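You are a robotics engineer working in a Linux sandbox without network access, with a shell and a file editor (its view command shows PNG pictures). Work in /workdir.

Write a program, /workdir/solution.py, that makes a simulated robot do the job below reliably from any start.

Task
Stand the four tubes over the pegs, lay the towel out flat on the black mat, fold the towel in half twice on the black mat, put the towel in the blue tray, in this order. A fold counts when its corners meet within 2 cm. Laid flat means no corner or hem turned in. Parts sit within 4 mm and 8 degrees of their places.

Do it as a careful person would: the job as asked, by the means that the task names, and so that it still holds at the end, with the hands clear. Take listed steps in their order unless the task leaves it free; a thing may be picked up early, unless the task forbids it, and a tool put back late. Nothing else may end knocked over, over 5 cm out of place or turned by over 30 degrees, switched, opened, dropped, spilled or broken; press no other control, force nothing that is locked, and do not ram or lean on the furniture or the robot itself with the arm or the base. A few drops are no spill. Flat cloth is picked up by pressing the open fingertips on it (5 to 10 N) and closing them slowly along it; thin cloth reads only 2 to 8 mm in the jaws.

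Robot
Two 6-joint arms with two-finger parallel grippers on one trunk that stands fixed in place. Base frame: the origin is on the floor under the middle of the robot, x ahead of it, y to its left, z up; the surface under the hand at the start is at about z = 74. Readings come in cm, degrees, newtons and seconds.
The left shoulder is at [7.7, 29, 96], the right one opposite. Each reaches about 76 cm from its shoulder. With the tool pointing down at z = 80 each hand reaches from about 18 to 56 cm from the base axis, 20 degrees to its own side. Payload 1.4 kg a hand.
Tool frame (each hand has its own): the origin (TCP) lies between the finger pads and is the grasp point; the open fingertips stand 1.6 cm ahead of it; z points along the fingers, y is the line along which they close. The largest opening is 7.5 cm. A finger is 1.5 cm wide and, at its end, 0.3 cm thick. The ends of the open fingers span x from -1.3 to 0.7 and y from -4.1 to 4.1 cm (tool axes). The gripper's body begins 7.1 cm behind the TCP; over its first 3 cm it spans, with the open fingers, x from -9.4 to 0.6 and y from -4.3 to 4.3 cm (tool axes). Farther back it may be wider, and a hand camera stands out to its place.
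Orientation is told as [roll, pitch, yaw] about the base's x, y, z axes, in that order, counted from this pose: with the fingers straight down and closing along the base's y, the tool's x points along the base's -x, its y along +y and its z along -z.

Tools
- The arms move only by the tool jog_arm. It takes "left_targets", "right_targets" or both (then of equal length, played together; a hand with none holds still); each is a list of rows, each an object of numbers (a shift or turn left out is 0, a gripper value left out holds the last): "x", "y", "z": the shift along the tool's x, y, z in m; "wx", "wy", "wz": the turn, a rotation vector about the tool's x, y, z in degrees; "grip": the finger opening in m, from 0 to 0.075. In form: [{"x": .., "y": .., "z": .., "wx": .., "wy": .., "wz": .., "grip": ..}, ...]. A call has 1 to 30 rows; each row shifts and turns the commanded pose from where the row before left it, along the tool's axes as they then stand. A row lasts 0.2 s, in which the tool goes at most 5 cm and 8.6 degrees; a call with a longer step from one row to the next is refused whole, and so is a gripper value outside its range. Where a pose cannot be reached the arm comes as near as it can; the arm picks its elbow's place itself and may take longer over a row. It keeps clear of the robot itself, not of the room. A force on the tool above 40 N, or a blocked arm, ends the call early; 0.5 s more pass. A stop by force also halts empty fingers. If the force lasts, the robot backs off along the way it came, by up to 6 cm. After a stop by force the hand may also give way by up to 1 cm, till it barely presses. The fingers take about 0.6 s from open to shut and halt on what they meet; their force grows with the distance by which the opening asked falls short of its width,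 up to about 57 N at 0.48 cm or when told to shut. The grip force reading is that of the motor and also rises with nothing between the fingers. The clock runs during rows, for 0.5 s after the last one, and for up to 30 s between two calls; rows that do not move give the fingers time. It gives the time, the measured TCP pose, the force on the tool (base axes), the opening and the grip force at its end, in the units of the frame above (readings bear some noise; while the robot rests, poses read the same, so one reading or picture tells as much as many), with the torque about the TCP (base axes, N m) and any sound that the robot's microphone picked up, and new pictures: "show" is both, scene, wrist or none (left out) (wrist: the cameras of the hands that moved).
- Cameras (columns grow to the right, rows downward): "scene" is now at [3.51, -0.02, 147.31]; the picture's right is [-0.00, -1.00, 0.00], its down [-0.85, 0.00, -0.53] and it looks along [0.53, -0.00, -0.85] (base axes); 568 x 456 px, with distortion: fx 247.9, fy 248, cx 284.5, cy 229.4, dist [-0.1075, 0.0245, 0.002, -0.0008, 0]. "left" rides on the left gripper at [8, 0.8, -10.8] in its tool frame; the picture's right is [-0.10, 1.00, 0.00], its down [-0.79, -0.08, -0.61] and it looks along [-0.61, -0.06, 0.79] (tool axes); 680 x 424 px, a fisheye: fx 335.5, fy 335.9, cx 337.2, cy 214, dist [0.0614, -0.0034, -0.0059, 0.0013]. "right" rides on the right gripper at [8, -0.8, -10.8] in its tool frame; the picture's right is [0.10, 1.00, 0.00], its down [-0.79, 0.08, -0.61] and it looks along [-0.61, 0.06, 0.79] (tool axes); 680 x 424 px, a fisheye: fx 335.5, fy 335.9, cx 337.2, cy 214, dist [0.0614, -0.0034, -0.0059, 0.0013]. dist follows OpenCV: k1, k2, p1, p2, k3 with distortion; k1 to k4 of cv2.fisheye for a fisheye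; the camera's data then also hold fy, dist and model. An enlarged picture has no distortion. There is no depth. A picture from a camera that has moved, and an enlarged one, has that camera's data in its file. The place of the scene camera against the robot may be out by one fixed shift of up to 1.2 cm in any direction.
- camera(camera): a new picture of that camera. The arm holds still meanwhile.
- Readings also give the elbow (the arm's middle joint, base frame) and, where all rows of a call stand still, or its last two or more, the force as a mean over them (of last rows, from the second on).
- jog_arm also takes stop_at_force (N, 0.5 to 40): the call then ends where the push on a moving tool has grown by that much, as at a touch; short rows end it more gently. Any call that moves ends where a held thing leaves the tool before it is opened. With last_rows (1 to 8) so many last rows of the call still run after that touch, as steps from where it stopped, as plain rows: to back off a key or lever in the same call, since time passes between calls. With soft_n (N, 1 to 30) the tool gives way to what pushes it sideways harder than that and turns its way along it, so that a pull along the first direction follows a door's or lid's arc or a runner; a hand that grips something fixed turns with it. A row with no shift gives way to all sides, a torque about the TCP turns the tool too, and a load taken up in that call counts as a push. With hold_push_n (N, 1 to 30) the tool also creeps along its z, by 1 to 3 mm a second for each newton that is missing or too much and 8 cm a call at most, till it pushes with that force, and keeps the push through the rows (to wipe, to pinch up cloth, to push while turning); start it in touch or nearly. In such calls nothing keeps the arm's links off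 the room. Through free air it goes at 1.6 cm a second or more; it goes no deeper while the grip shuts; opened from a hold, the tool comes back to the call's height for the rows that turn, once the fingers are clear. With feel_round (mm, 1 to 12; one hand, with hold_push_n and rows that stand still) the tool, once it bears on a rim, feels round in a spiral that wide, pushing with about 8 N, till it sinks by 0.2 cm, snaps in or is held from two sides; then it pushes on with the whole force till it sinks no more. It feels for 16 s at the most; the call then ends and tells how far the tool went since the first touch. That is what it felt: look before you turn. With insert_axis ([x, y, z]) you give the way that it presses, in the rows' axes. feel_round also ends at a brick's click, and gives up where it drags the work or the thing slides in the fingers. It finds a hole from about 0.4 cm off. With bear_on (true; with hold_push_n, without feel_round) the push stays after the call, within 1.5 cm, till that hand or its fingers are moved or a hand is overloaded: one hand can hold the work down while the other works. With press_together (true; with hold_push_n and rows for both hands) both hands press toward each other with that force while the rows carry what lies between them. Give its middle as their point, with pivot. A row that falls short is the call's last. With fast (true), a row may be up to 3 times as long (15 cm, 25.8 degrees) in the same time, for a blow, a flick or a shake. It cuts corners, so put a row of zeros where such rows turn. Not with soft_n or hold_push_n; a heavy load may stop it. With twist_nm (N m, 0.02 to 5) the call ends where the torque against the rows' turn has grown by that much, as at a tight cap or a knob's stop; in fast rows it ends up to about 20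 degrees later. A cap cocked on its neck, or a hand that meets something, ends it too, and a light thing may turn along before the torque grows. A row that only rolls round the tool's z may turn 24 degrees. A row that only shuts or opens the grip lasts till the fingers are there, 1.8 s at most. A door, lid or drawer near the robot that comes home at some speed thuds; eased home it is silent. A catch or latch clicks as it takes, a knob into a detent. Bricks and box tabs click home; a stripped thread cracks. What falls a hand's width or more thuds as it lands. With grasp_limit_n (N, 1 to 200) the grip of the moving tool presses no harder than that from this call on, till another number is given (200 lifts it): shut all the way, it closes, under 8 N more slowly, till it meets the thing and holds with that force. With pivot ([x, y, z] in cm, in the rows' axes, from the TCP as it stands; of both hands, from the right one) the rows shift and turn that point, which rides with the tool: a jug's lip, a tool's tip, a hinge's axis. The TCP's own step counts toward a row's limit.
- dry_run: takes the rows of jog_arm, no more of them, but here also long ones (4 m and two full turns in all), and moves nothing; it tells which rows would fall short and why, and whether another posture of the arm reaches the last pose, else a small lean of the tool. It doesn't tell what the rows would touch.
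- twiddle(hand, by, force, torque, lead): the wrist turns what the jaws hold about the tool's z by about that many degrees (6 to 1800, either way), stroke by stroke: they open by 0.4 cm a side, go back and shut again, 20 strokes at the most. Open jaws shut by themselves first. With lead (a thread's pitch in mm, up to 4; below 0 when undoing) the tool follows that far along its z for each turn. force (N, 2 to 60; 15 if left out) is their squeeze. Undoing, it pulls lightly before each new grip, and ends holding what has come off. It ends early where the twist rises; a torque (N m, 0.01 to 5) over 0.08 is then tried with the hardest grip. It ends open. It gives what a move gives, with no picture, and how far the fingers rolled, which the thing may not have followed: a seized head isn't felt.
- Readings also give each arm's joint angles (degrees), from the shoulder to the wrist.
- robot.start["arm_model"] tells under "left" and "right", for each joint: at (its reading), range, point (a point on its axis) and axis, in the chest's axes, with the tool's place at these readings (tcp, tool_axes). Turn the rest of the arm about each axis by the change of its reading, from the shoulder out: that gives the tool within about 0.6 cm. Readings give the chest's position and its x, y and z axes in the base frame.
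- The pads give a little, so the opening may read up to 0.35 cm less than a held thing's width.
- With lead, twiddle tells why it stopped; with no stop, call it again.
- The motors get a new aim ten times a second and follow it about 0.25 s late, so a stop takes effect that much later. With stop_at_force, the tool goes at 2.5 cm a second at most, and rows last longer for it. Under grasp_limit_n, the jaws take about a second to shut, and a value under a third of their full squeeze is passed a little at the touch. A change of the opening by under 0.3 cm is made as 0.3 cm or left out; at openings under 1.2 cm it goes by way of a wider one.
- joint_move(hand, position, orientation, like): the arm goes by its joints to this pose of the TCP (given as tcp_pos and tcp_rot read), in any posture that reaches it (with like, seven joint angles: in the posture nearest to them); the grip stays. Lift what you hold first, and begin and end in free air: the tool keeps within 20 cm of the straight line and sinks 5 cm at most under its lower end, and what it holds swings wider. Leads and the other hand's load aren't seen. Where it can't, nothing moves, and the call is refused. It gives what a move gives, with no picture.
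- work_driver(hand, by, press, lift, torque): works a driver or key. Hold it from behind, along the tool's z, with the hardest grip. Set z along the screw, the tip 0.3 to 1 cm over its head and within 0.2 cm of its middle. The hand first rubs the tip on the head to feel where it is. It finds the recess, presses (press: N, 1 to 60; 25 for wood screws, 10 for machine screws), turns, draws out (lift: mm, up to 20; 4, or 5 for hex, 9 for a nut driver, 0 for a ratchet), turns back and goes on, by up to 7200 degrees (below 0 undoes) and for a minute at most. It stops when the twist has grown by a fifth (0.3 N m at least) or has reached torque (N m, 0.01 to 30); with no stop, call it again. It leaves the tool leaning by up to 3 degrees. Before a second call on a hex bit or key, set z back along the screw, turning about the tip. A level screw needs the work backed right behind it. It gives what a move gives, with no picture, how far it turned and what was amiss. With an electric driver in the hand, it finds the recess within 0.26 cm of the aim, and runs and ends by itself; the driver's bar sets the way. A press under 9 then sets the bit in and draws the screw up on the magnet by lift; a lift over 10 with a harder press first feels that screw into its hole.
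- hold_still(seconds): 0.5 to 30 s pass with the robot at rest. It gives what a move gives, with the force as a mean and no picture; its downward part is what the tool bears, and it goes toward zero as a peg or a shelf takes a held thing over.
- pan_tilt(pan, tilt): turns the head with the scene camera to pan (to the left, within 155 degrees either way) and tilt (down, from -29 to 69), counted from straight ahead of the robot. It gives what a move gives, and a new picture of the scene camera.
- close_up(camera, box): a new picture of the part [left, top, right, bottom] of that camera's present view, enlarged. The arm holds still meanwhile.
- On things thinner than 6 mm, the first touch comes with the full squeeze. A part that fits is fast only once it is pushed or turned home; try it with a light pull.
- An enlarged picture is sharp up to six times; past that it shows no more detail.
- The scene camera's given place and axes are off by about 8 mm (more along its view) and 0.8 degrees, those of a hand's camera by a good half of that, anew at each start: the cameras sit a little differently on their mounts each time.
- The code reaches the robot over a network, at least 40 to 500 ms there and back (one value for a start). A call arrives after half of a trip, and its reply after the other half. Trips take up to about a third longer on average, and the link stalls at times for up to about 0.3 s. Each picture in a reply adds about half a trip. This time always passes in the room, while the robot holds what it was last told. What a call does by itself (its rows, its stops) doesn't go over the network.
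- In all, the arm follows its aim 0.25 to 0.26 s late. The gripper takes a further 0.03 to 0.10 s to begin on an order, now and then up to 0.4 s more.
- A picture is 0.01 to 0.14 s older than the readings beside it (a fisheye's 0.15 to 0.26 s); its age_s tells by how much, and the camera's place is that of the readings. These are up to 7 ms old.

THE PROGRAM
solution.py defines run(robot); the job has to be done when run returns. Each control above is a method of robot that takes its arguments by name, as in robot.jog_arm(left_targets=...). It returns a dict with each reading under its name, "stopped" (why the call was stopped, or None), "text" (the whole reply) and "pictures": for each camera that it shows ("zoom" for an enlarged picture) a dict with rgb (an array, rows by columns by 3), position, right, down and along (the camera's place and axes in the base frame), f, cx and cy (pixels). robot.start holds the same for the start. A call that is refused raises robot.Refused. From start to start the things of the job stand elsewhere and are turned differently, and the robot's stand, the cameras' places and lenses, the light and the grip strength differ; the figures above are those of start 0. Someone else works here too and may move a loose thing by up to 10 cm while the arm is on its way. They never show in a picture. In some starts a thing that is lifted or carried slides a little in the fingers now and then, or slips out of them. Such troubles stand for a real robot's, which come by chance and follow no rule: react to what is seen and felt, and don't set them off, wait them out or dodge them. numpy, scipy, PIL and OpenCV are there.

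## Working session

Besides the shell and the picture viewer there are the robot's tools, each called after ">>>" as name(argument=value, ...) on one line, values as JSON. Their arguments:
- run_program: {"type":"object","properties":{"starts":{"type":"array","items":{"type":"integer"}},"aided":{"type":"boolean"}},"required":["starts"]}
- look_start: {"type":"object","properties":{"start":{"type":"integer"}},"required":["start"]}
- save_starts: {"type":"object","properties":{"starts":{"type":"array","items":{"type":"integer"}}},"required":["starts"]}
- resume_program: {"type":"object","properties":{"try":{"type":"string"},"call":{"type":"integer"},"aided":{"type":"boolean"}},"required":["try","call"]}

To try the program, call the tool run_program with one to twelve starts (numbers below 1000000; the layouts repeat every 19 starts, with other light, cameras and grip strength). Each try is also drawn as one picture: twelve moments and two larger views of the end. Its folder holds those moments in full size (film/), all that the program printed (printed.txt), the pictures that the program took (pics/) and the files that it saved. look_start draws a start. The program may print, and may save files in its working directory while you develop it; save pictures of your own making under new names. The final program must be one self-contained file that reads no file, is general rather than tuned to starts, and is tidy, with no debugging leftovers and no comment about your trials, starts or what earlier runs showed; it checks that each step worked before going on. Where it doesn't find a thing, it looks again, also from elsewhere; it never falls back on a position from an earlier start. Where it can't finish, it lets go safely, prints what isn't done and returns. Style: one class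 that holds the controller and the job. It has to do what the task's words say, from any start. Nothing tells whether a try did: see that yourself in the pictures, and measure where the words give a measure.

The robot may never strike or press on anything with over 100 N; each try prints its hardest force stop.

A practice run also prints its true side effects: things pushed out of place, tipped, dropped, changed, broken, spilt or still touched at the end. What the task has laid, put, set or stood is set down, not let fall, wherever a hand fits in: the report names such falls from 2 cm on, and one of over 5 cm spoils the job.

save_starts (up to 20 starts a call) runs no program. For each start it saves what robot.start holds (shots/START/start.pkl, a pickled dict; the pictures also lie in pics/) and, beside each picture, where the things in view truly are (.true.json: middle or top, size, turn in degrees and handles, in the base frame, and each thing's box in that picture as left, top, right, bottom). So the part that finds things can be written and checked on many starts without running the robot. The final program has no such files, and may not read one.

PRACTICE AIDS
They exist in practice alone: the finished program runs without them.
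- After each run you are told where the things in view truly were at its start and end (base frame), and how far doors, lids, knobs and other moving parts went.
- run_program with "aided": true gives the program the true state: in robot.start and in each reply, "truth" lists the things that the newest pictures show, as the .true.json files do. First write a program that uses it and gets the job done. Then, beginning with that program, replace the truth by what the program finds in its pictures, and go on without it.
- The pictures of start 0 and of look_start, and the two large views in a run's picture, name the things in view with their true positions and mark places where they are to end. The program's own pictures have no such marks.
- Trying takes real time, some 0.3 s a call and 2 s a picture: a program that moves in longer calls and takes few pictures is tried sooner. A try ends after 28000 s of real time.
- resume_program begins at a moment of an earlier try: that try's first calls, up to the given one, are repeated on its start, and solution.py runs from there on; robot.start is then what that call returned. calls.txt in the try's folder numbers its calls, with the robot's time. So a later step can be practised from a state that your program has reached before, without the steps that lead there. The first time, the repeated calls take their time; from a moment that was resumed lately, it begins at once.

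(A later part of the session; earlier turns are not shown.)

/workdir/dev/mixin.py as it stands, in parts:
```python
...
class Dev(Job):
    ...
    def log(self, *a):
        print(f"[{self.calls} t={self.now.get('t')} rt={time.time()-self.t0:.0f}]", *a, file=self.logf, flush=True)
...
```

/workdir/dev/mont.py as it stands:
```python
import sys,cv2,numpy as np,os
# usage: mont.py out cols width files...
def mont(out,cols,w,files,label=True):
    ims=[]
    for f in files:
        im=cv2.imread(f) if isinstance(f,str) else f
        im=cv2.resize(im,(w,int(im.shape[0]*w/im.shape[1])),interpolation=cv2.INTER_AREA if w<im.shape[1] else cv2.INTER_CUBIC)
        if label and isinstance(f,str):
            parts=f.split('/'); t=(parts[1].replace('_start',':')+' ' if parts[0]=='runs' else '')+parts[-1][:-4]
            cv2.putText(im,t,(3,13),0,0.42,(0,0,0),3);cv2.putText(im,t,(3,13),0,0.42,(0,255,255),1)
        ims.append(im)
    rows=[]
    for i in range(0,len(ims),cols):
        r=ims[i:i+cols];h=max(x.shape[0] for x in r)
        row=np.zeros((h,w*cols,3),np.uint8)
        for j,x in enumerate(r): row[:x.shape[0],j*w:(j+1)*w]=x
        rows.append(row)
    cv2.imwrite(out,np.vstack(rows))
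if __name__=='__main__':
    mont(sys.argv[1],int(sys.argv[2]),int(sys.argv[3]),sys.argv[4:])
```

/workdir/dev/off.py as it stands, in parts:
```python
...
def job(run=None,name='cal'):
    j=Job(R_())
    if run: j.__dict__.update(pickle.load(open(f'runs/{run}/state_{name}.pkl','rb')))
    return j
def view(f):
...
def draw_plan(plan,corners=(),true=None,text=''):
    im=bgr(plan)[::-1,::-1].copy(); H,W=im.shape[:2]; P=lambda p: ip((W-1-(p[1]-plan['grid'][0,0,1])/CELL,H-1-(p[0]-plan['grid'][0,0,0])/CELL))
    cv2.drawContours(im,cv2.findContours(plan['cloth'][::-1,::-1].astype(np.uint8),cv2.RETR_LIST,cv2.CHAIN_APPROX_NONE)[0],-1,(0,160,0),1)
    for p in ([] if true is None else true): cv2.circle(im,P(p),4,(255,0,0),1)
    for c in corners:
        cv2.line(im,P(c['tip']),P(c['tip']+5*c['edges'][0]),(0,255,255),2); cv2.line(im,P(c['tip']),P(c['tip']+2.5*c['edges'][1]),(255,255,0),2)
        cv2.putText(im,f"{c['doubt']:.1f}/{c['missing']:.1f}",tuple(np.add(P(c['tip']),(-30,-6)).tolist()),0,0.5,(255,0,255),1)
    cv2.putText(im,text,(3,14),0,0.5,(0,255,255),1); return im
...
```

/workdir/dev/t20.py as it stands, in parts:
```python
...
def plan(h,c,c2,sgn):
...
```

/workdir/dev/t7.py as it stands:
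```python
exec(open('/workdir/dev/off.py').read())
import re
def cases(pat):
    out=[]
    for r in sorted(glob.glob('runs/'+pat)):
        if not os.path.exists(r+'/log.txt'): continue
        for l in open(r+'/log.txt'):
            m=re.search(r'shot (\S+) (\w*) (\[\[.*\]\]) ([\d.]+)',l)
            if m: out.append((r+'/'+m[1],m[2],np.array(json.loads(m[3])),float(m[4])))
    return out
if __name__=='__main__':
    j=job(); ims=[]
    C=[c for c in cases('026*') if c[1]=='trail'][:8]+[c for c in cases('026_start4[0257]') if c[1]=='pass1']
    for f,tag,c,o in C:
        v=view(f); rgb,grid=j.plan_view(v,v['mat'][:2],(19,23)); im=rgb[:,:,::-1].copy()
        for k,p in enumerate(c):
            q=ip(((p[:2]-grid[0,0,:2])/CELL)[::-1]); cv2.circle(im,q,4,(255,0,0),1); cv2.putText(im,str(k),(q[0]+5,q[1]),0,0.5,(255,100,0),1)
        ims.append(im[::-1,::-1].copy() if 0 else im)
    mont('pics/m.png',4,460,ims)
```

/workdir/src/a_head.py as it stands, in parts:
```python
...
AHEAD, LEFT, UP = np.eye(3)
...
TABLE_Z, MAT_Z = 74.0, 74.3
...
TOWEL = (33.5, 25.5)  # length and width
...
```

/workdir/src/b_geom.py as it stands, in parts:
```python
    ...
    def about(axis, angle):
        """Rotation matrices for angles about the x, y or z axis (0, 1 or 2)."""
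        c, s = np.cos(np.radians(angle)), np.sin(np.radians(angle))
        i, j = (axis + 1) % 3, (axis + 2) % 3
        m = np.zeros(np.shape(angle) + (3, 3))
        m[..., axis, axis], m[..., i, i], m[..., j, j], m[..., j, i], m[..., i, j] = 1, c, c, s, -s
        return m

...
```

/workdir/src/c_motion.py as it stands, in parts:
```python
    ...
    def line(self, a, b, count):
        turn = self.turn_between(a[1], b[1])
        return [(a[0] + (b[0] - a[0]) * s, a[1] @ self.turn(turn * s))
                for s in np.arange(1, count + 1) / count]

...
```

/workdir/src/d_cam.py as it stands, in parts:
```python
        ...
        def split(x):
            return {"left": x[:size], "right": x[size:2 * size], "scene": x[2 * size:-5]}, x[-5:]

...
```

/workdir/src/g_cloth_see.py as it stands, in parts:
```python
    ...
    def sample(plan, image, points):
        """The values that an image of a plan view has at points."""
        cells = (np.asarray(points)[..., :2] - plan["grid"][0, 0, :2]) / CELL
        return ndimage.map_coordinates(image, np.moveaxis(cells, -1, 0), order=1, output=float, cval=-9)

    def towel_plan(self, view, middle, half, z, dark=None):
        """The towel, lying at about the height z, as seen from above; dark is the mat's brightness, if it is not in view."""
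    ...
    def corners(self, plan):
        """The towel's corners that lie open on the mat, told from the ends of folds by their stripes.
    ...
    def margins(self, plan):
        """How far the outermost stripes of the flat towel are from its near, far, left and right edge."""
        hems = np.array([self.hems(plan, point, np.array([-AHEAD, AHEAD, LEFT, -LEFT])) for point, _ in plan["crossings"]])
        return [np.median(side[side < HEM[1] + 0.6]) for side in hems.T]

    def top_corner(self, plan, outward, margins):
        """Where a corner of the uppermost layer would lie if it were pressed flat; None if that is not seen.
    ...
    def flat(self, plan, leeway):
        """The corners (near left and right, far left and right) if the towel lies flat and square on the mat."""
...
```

View /workdir/pics/m.png

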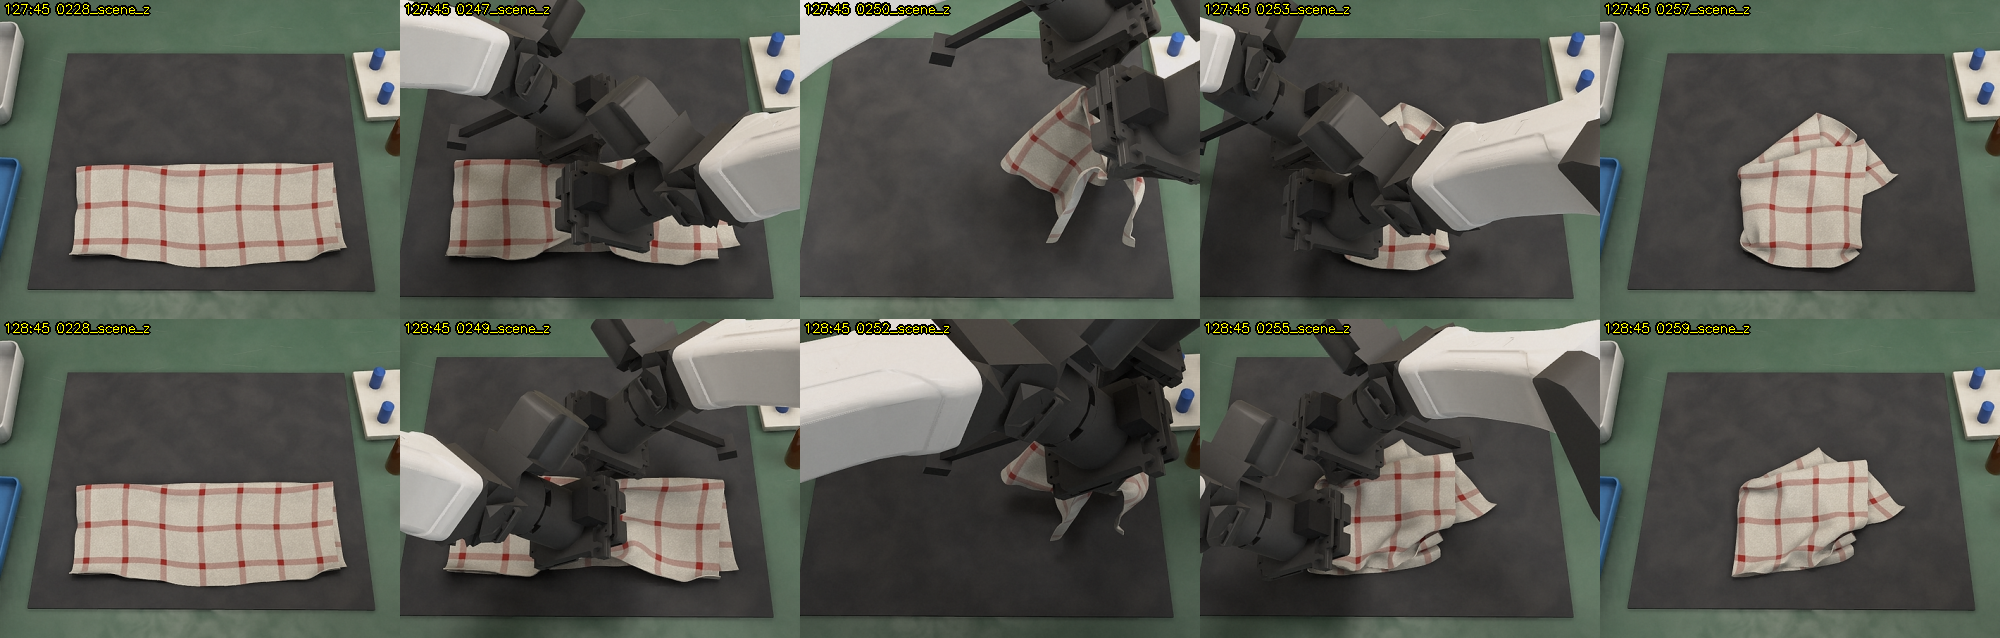

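```bash
cd /workdir; cat dev/plans.py dev/story.py; cat > dev/t45.py <<'EOF'
exec(open('/workdir/dev/off.py').read())
import re
ims=[]
for r in sorted(glob.glob('runs/'+sys.argv[1])):
    j=job(r[5:]); seq=[]
    for l in open(r+'/log.txt'):
        m=re.search(r'shot (\S+) see (\[\[.*\]\]) (\S+)',l)
        if 'REC {"tag": "flat"' in l: seq.append('| ')
        if not m: continue
        o=float(m[3]); seq.append(f'{o*100:.0f}')
        if o<0.965: continue
        v=view(r+'/'+m[1]); middle,half=j.mat[:2]+[3,0],j.mat[3:]+[6,2.5]; plan=j.towel_plan(v,middle,half,MAT_Z+0.3); plan['corners']=j.corners(plan)
        if j.flat(plan,0) is not None: continue
        why=''; C=np.array([c['tip'] for c in plan['corners']]); mis=[round(c['missing'],1) for c in plan['corners']]
        if len(C)!=4: why+=f'n{len(C)} '
        if max(mis,default=0)>=0.6: why+=f'mis{max(mis)} '
        a=plan['area']/TOWEL[0]/TOWEL[1]
        if a<0.985: why+=f'a{a:.3f} '
        if len(C)==4:
            near,far=np.split(C[np.argsort(C[:,0])],2); c=np.r_[near[np.argsort(-near[:,1])],far[np.argsort(-far[:,1])]]
            e=(np.abs((c[:,:2]-j.mat[:2])@j.about(2,j.mat[2])[:2,:2])-j.mat[3:]).max(); s=np.r_[c[::2,1]-c[1::2,1]-TOWEL[0],c[2:,0]-c[:2,0]-TOWEL[1]].min()
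            if e>-0.6: why+=f'mat{e:.1f} '
            if s<-1.4: why+=f'side{s:.1f} '
            if near[:,0].min()<27.5: why+=f'near{near[:,0].min():.1f}'
        seq[-1]+='('+why.strip()+')'; ims.append(draw_plan(plan,plan['corners'],np.array(json.loads(m[2])),r[-2:]+' '+seq[-1]))
    print(r[-7:],' '.join(seq))
mont('pics/m.png',7,280,ims[:35])
EOF
python3 dev/t45.py '109*'
```

```text
exec(open('/workdir/dev/t7.py').read().split("if __name__")[0])
# plans.py pattern cols width [tag regex] : plan views of logged shots
ims=[]
for f,tag,c,o in cases(sys.argv[1]):
    if len(sys.argv)>4 and not re.fullmatch(sys.argv[4],tag): continue
    v=view(f); j=job(); j.mat=v['mat']
    plan=j.towel_plan(v,j.mat[:2]+[3,0],j.mat[3:]+[6,2.5],MAT_Z+0.3)
    im=draw_plan(plan,[],c if c.size else None)[60:].copy(); cv2.putText(im,f.split('/')[1][:3]+'/'+f.split('/')[1][9:]+f' {tag} {o}',(3,16),0,0.6,(0,255,255),1); ims.append(im)
mont('pics/m.png',int(sys.argv[2]),int(sys.argv[3]),ims)
import sys,glob,re
for r in sorted(glob.glob('/workdir/runs/'+sys.argv[1])):
    out=[]
    for l in open(r+'/log.txt'):
        if m:=re.search(r'shot \S+ (\w+) \[\[.*\]\] ([\d.]+)',l):
            if m[1]!='hung': out.append(f"| {m[1]}={m[2]}")
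        elif m:=re.search(r'STYLE \((.*?)\) (.*)',l): out.append('S'+m[1].replace(', ','/')+('e' if 'True' in m[2] else ''))
        elif m:=re.search(r'PINCH.* w ([\d.]+)',l): out.append(m[1])
        elif m:=re.search(r'MARK hung ([\d.]+)',l): out.append(f"w{float(m[1]):.0f}")
        elif m:=re.search(r'BLOCKED (.*)',l): out.append('SLIP' if 'left the tool' in m[1] else 'BLOCK:'+m[1][:60])
        elif 'CRASH' in l: out.append('CRASH')
    print(r[-11:],' '.join(out))
start57 31 33 61 100(mat-0.1) 100(n3) 100(mis0.9) 100(mis0.6) |  26 39 54 43 82 99(n3 a0.973) 100(mat-0.5) 99(n3 a0.979) 100 | 
start58 31 25 26 51 56 59 63 99(n3 mis0.6) 99(mis1.2) 99(mis0.9 a0.984 side-1.9) 39 64 76 99(mis1.1) 99 | 
start59 30 35 53 43 43 19 56 57 55 99(mis0.9 a0.984) 97(mis0.7 a0.965) 95 98(mis0.9) 97(a0.972 side-1.8) 97(mis0.9 a0.970) 98(n3 a0.970) 99(mis0.9) | 
start60 31 37 26 27 29 30 34 68 68 98(n3 a0.984) 97(mis0.9 a0.978 side-1.8) 97(mis0.8 a0.976 mat0.7) 88 94 98(n3) 67 99(mis0.8 side-1.7) | 
start61 31 26 39 38 39 46 99(n3 mis0.9) 98(mis0.8 a0.984 side-1.6) 98(n3 mis0.9 a0.982) 98(n3 mis1.1 a0.983) 99(mis1.0 a0.985 mat0.8 side-2.4) 100(mis1.2) 95 97(n3 mis1.1 a0.970) 99(n3 mis1.3) 98(mis1.1 a0.980) 94 100(mis0.7 side-1.6) | 
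start62 31 32 22 34 41 59 51 83 100(n3 mis1.0) 99(mis0.8) |  38 25 48 49 68 65 98(mis0.8 a0.984 near25.6) 99(mis0.8) 99(mis0.9 side-1.5) 100(mis0.7) | 
start63 31 27 49 77 77 70 75 99(mis0.6) |  98(mis0.7 a0.982) 100(mis0.7) 100 |  26 26 26 26 26 26 33 33 33 44 61 95 95 98(mis0.9 a0.982) 99(mis0.8) | 
start64 30 31 20 39 36 44 42 52 99(mis1.1) 47 49 55 98(mis0.8) | 
start65 30 35 83 97(n3 a0.983) 97(n3 mis0.9) 100(mis1.0) 98(n3 mis1.0) 99(mis0.8) 99(n3 mis0.9) 100(mis0.9) 100(mis1.1) 100(mis1.1) 100(mis0.9 near27.0) 100(mis1.1 near27.1) 100(mis0.8) | 
start66 30 39 70 82 100(mis1.2) 100(mis1.1) 100(mis0.7) |  47 45 36 36 54 60 63 66 35 68 95 97(n3 mis0.7 a0.973) 97(n3 a0.985) 98(n3 mis0.6) 99(n3) 77 29 28 25 25 26 26 28 33
start67 30 32 26 35 67 99 |  26 27 43 53 58 99(n3 mis0.8) 100(mis0.6) | 
start68 30 32 32 70 29 85 97(a0.976 side-1.5) 96 100 |  28 28 28 27 27 28 28 27 27 34 52 99(n3 mis1.0) 100(mis1.0) 98(mis1.1 side-1.4) 99(mis0.7 near27.5) | 
```

View /workdir/pics/m.png

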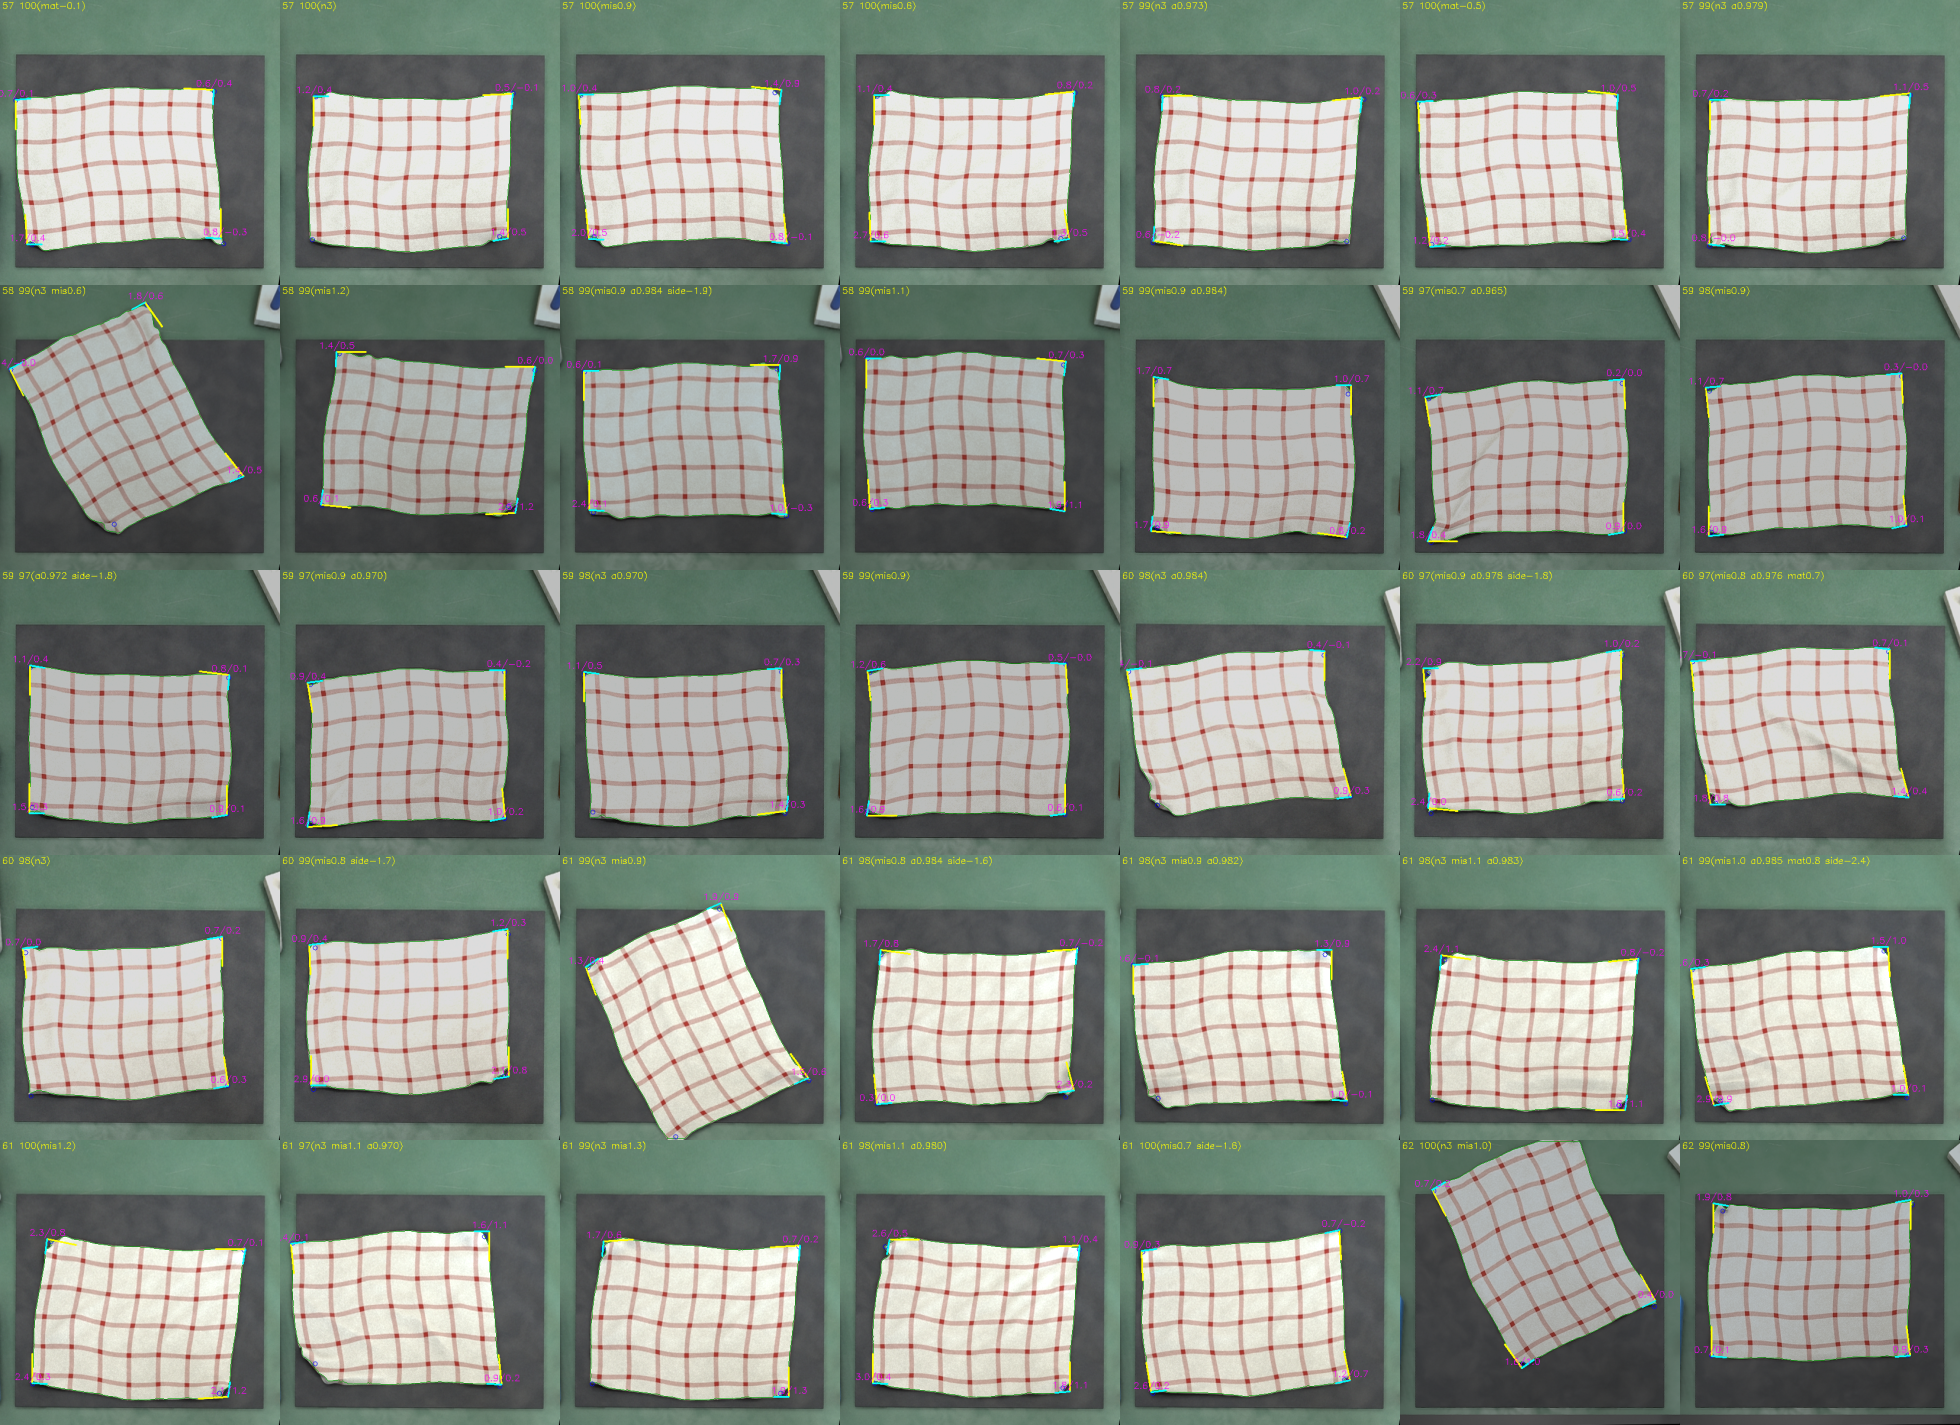

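```bash
cd /workdir; cat > dev/t46.py <<'EOF'
import sys,glob,re,json,numpy as np
for r in sorted(glob.glob('/workdir/runs/'+sys.argv[1])):
    seq=[]
    for l in open(r+'/log.txt'):
        m=re.search(r'shot (\S+) (?:see|flat\w*) (\[\[.*\]\]) (\S+)',l)
        if 'REC {"tag": "flat"' in l: seq.append('|')
        if not m or float(m[3])<0.98: continue
        C=np.array(json.loads(m[2]))[:,:2]; o=np.argsort(C[:,0]); near,far=o[:2],o[2:]; near=near[np.argsort(-C[near,1])]; far=far[np.argsort(-C[far,1])]
        a=C[near[0]]-C[near[1]]+C[far[0]]-C[far[1]]
        if np.linalg.norm(a)<60: continue
        a/=np.linalg.norm(a); seq.append(f"{near[0]}:{(C[far[0]]-C[near[0]])@a:.1f},{(C[far[1]]-C[near[1]])@a:.1f}")
    print(r[-7:],' '.join(seq))
EOF
python3 dev/t46.py '109*'; grep FLAT runs/065_start45/log.txt | cut -c1-200;  python3 dev/t46.py '065*'
```

```text
start57 1:2.2,1.0 2:-1.0,-2.7 1:2.5,2.5 2:-1.0,-2.7 | 2:-1.5,-2.8 1:1.6,1.4 2:-1.2,-1.9 1:1.5,1.1 |
start58 2:-1.7,-3.4 1:1.5,1.6 1:0.9,0.5 2:-0.8,-0.9 |
start59 3:1.8,1.0 0:-1.0,-0.7 3:1.4,0.5 0:-0.7,-0.4 |
start60 1:3.4,2.9 2:-0.6,-0.6 2:-2.0,-2.5 |
start61 2:-1.5,-2.8 1:3.9,3.1 2:-1.8,-3.0 1:3.5,2.4 2:-1.9,-3.0 2:-1.4,-2.6 2:-1.3,-2.3 2:-0.4,-1.5 |
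start62 2:-2.3,-1.3 | 0:-1.2,-2.6 3:1.3,1.3 0:-1.3,-1.5 3:2.0,1.1 |
start63 2:-1.5,-1.7 | 2:-1.3,-1.2 1:0.4,0.4 2:-0.5,-1.7 | 1:1.5,1.6 2:-1.1,-1.7 |
start64 1:1.9,2.4 1:2.0,2.2 |
start65 2:-2.6,-2.7 1:3.0,2.2 2:-1.8,-2.7 1:2.1,2.2 2:-1.7,-2.7 1:1.7,2.3 2:-1.3,-2.2 1:2.0,1.4 2:-1.5,-2.4 1:1.4,1.1 |
start66 1:1.1,1.4 2:-1.3,-2.1 1:0.5,0.3 | 1:3.5,5.8 1:3.6,6.2
start67 1:1.3,1.1 | 2:-0.5,-1.5 1:0.6,1.0 |
start68 1:1.2,1.1 | 1:2.2,1.2 2:-1.5,-1.7 1:0.3,0.8 |
[205 t=358.6 rt=615] FLAT [[29.5, 18.6, 74.3], [28.8, -14.7, 74.3], [54.2, 19.7, 74.3], [54.3, -14.0, 74.3]]
start38 1:1.2,2.6
start39 1:1.7,1.5 2:-1.1,-2.0 1:0.8,1.5 2:-0.8,-1.9
start40 1:1.2,0.5 2:-1.0,-2.4 1:2.2,1.3 2:-1.6,-3.3 1:2.6,2.6 2:-1.7,-2.7 1:1.9,1.6 2:-0.6,-1.7 1:1.3,1.0
start41 2:-2.1,-3.1 2:-2.6,-3.9 2:-1.5,-2.1 2:-0.7,-3.1
start42 2:-1.4,-1.9 1:2.3,1.0 2:-1.9,-1.3 2:-2.9,-1.6
start43 2:-0.9,-2.1
start44 3:1.4,3.8 0:-1.7,-2.7
start45 1:1.2,0.4 2:-1.4,-2.1 1:1.2,1.4
start46 2:-0.3,-1.6 1:0.9,0.7 2:-0.4,-1.3
start47 1:1.5,0.8 2:-1.2,-2.3 2:-1.1,-1.4 2:-1.0,-1.2 1:1.1,1.3
```

```bash
cd /workdir; cat > dev/t47.py <<'EOF'
exec(open('/workdir/dev/off.py').read())
import re,warnings; warnings.simplefilter('ignore')
WAYS=np.array([-AHEAD,AHEAD,LEFT,-LEFT]); R=[]; S=[]
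for r in sorted(glob.glob('runs/'+sys.argv[1])):
    j=job(r[5:])
    for l in open(r+'/log.txt'):
        m=re.search(r'shot (\S+) see (\[\[.*\]\]) (\S+)',l)
        if not m or float(m[3])<0.93: continue
        v=view(r+'/'+m[1]); middle,half=j.mat[:2]+[3,0],j.mat[3:]+[6,2.5]; plan=j.towel_plan(v,middle,half,MAT_Z+0.3)
        mg=np.array(j.margins(plan)); F=[j.top_corner(plan,WAYS[[a,b]],mg[[a,b]]) for a,b in ((0,2),(0,3),(1,2),(1,3))]
        if any(f is None for f in F): print(r[-2:],m[1],m[3],'none'); continue
        F=np.array(F); sides=np.r_[F[::2,1]-F[1::2,1]-TOWEL[0],F[2:,0]-F[:2,0]-TOWEL[1]]; T=np.array(json.loads(m[2])); T=T[np.linalg.norm(F[:,None]-T,axis=2).argmin(1)]
        if np.abs(sides).max()>2: print(r[-2:],m[1],m[3],sides,mg); continue
        S.append(np.r_[sides,plan['area']/TOWEL[0]/TOWEL[1],float(m[3]),mg])
        for i,(a,b) in enumerate(((0,2),(0,3),(1,2),(1,3))):
            o=(WAYS[a]+WAYS[b])/2**.5; R.append((i,-j.sample(plan,plan['inside'],[F[i]])[0],(F[i]-T[i])@o,(F[i]-T[i])@np.cross(UP,o),T[i,2]-MAT_Z))
R=np.array(R); S=np.array(S); print(len(S),S.mean(0),S.std(0))
im=np.full((500,1600,3),255,np.uint8)
for k in range(4):
    for g in np.arange(-1,2.6,0.5):
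        cv2.line(im,(k*400+int(130+g*100),0),(k*400+int(130+g*100),500),(220,220,220) if g else (0,0,0),1); cv2.line(im,(k*400,int(380-g*130)),(k*400+400,int(380-g*130)),(220,220,220) if g else (0,0,0),1)
    for i,mis,d,s,z in R[R[:,0]==k]: cv2.circle(im,(k*400+int(130+mis*100),int(380-d*130)),4,(0,0,255) if z>1.1 else (0,160,0) if z>0.45 else (255,0,0),-1)
    print(k,R[R[:,0]==k,3].mean().round(2),R[R[:,0]==k,3].std().round(2))
cv2.imwrite('pics/m.png',im)
EOF
python3 dev/t47.py '109*'
```

```text
58 v/0193_scene_z 0.99 [ -3.33  -7.81 -16.93  -6.45] [2.5  1.75 2.95 3.7 ]
59 v/0306_scene_z 0.95 [-0.17 -0.14 -0.55 -4.96] [2.3  3.25 2.35 1.65]
59 v/0352_scene_z 0.97 [-0.07 -0.38  0.31 -5.23] [2.4  3.25 2.25 1.6 ]
60 v/0348_scene_z 0.94 [-0.31 -0.07 -5.16 -0.56] [3.15 2.55 1.55 2.4 ]
61 v/0188_scene_z 0.99 [-15.41  -7.11   2.35  -2.46] [2.3  1.85 2.95 3.68]
61 v/0318_scene_z 0.95 [ 1.98 -1.17 -9.63 -0.4 ] [3.2  2.75 1.5  2.5 ]
61 v/0338_scene_z 0.97 [-0.16 -0.32 -5.42 -0.19] [2.8  2.65 1.55 2.4 ]
61 v/0401_scene_z 0.94 [-0.22 -0.48 -5.85 -0.35] [3.   2.55 1.55 2.35]
62 v/0235_scene_z 1.0 [-15.56 -20.41   8.63  -1.86] [2.6  1.85 2.95 3.85]
63 v/0586_scene_z 0.95 [-5.75 -0.47 -0.85 -0.99] [2.3  3.25 1.55 2.3 ]
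65 v/0150_scene_z 0.97 [-0.05  0.14 -4.86  0.2 ] [3.1  2.55 1.65 2.4 ]
65 v/0194_scene_z 0.98 [-0.53 -0.02 -4.8   0.3 ] [3.2  2.65 1.55 2.4 ]
65 v/0237_scene_z 0.99 [ 0.35 -0.18 -4.76  0.44] [3.3  2.65 1.55 2.4 ]
66 v/0468_scene_z 0.95 [-1.01 -5.85 -0.29  0.9 ] [3.2  2.55 1.45 2.08]
66 v/0489_scene_z 0.97 [-1.06 -5.62 -0.19  0.06] [2.9  2.65 1.55 2.3 ]
66 v/0510_scene_z 0.97 [-0.54 -5.32  0.14  0.72] [3.3  2.55 1.55 2.4 ]
66 v/0533_scene_z 0.98 [-0.52 -5.31  0.25  0.9 ] [3.3  2.55 1.55 2.35]
66 v/0554_scene_z 0.99 [-0.29 -5.52  0.12  0.6 ] [3.3  2.6  1.55 2.4 ]
68 v/0586_scene_z 0.99 [-9.22 -8.47  6.35  4.31] [2.6  1.75 3.55 2.8 ]
66 [-0.47 -0.38 -0.09 -0.07  0.99  0.99  2.75  2.96  1.66  2.26] [0.27 0.25 0.39 0.4  0.01 0.01 0.47 0.38 0.27 0.3 ]
0 0.2 0.47
1 -0.01 0.47
2 -0.22 0.27
3 0.23 0.33
```

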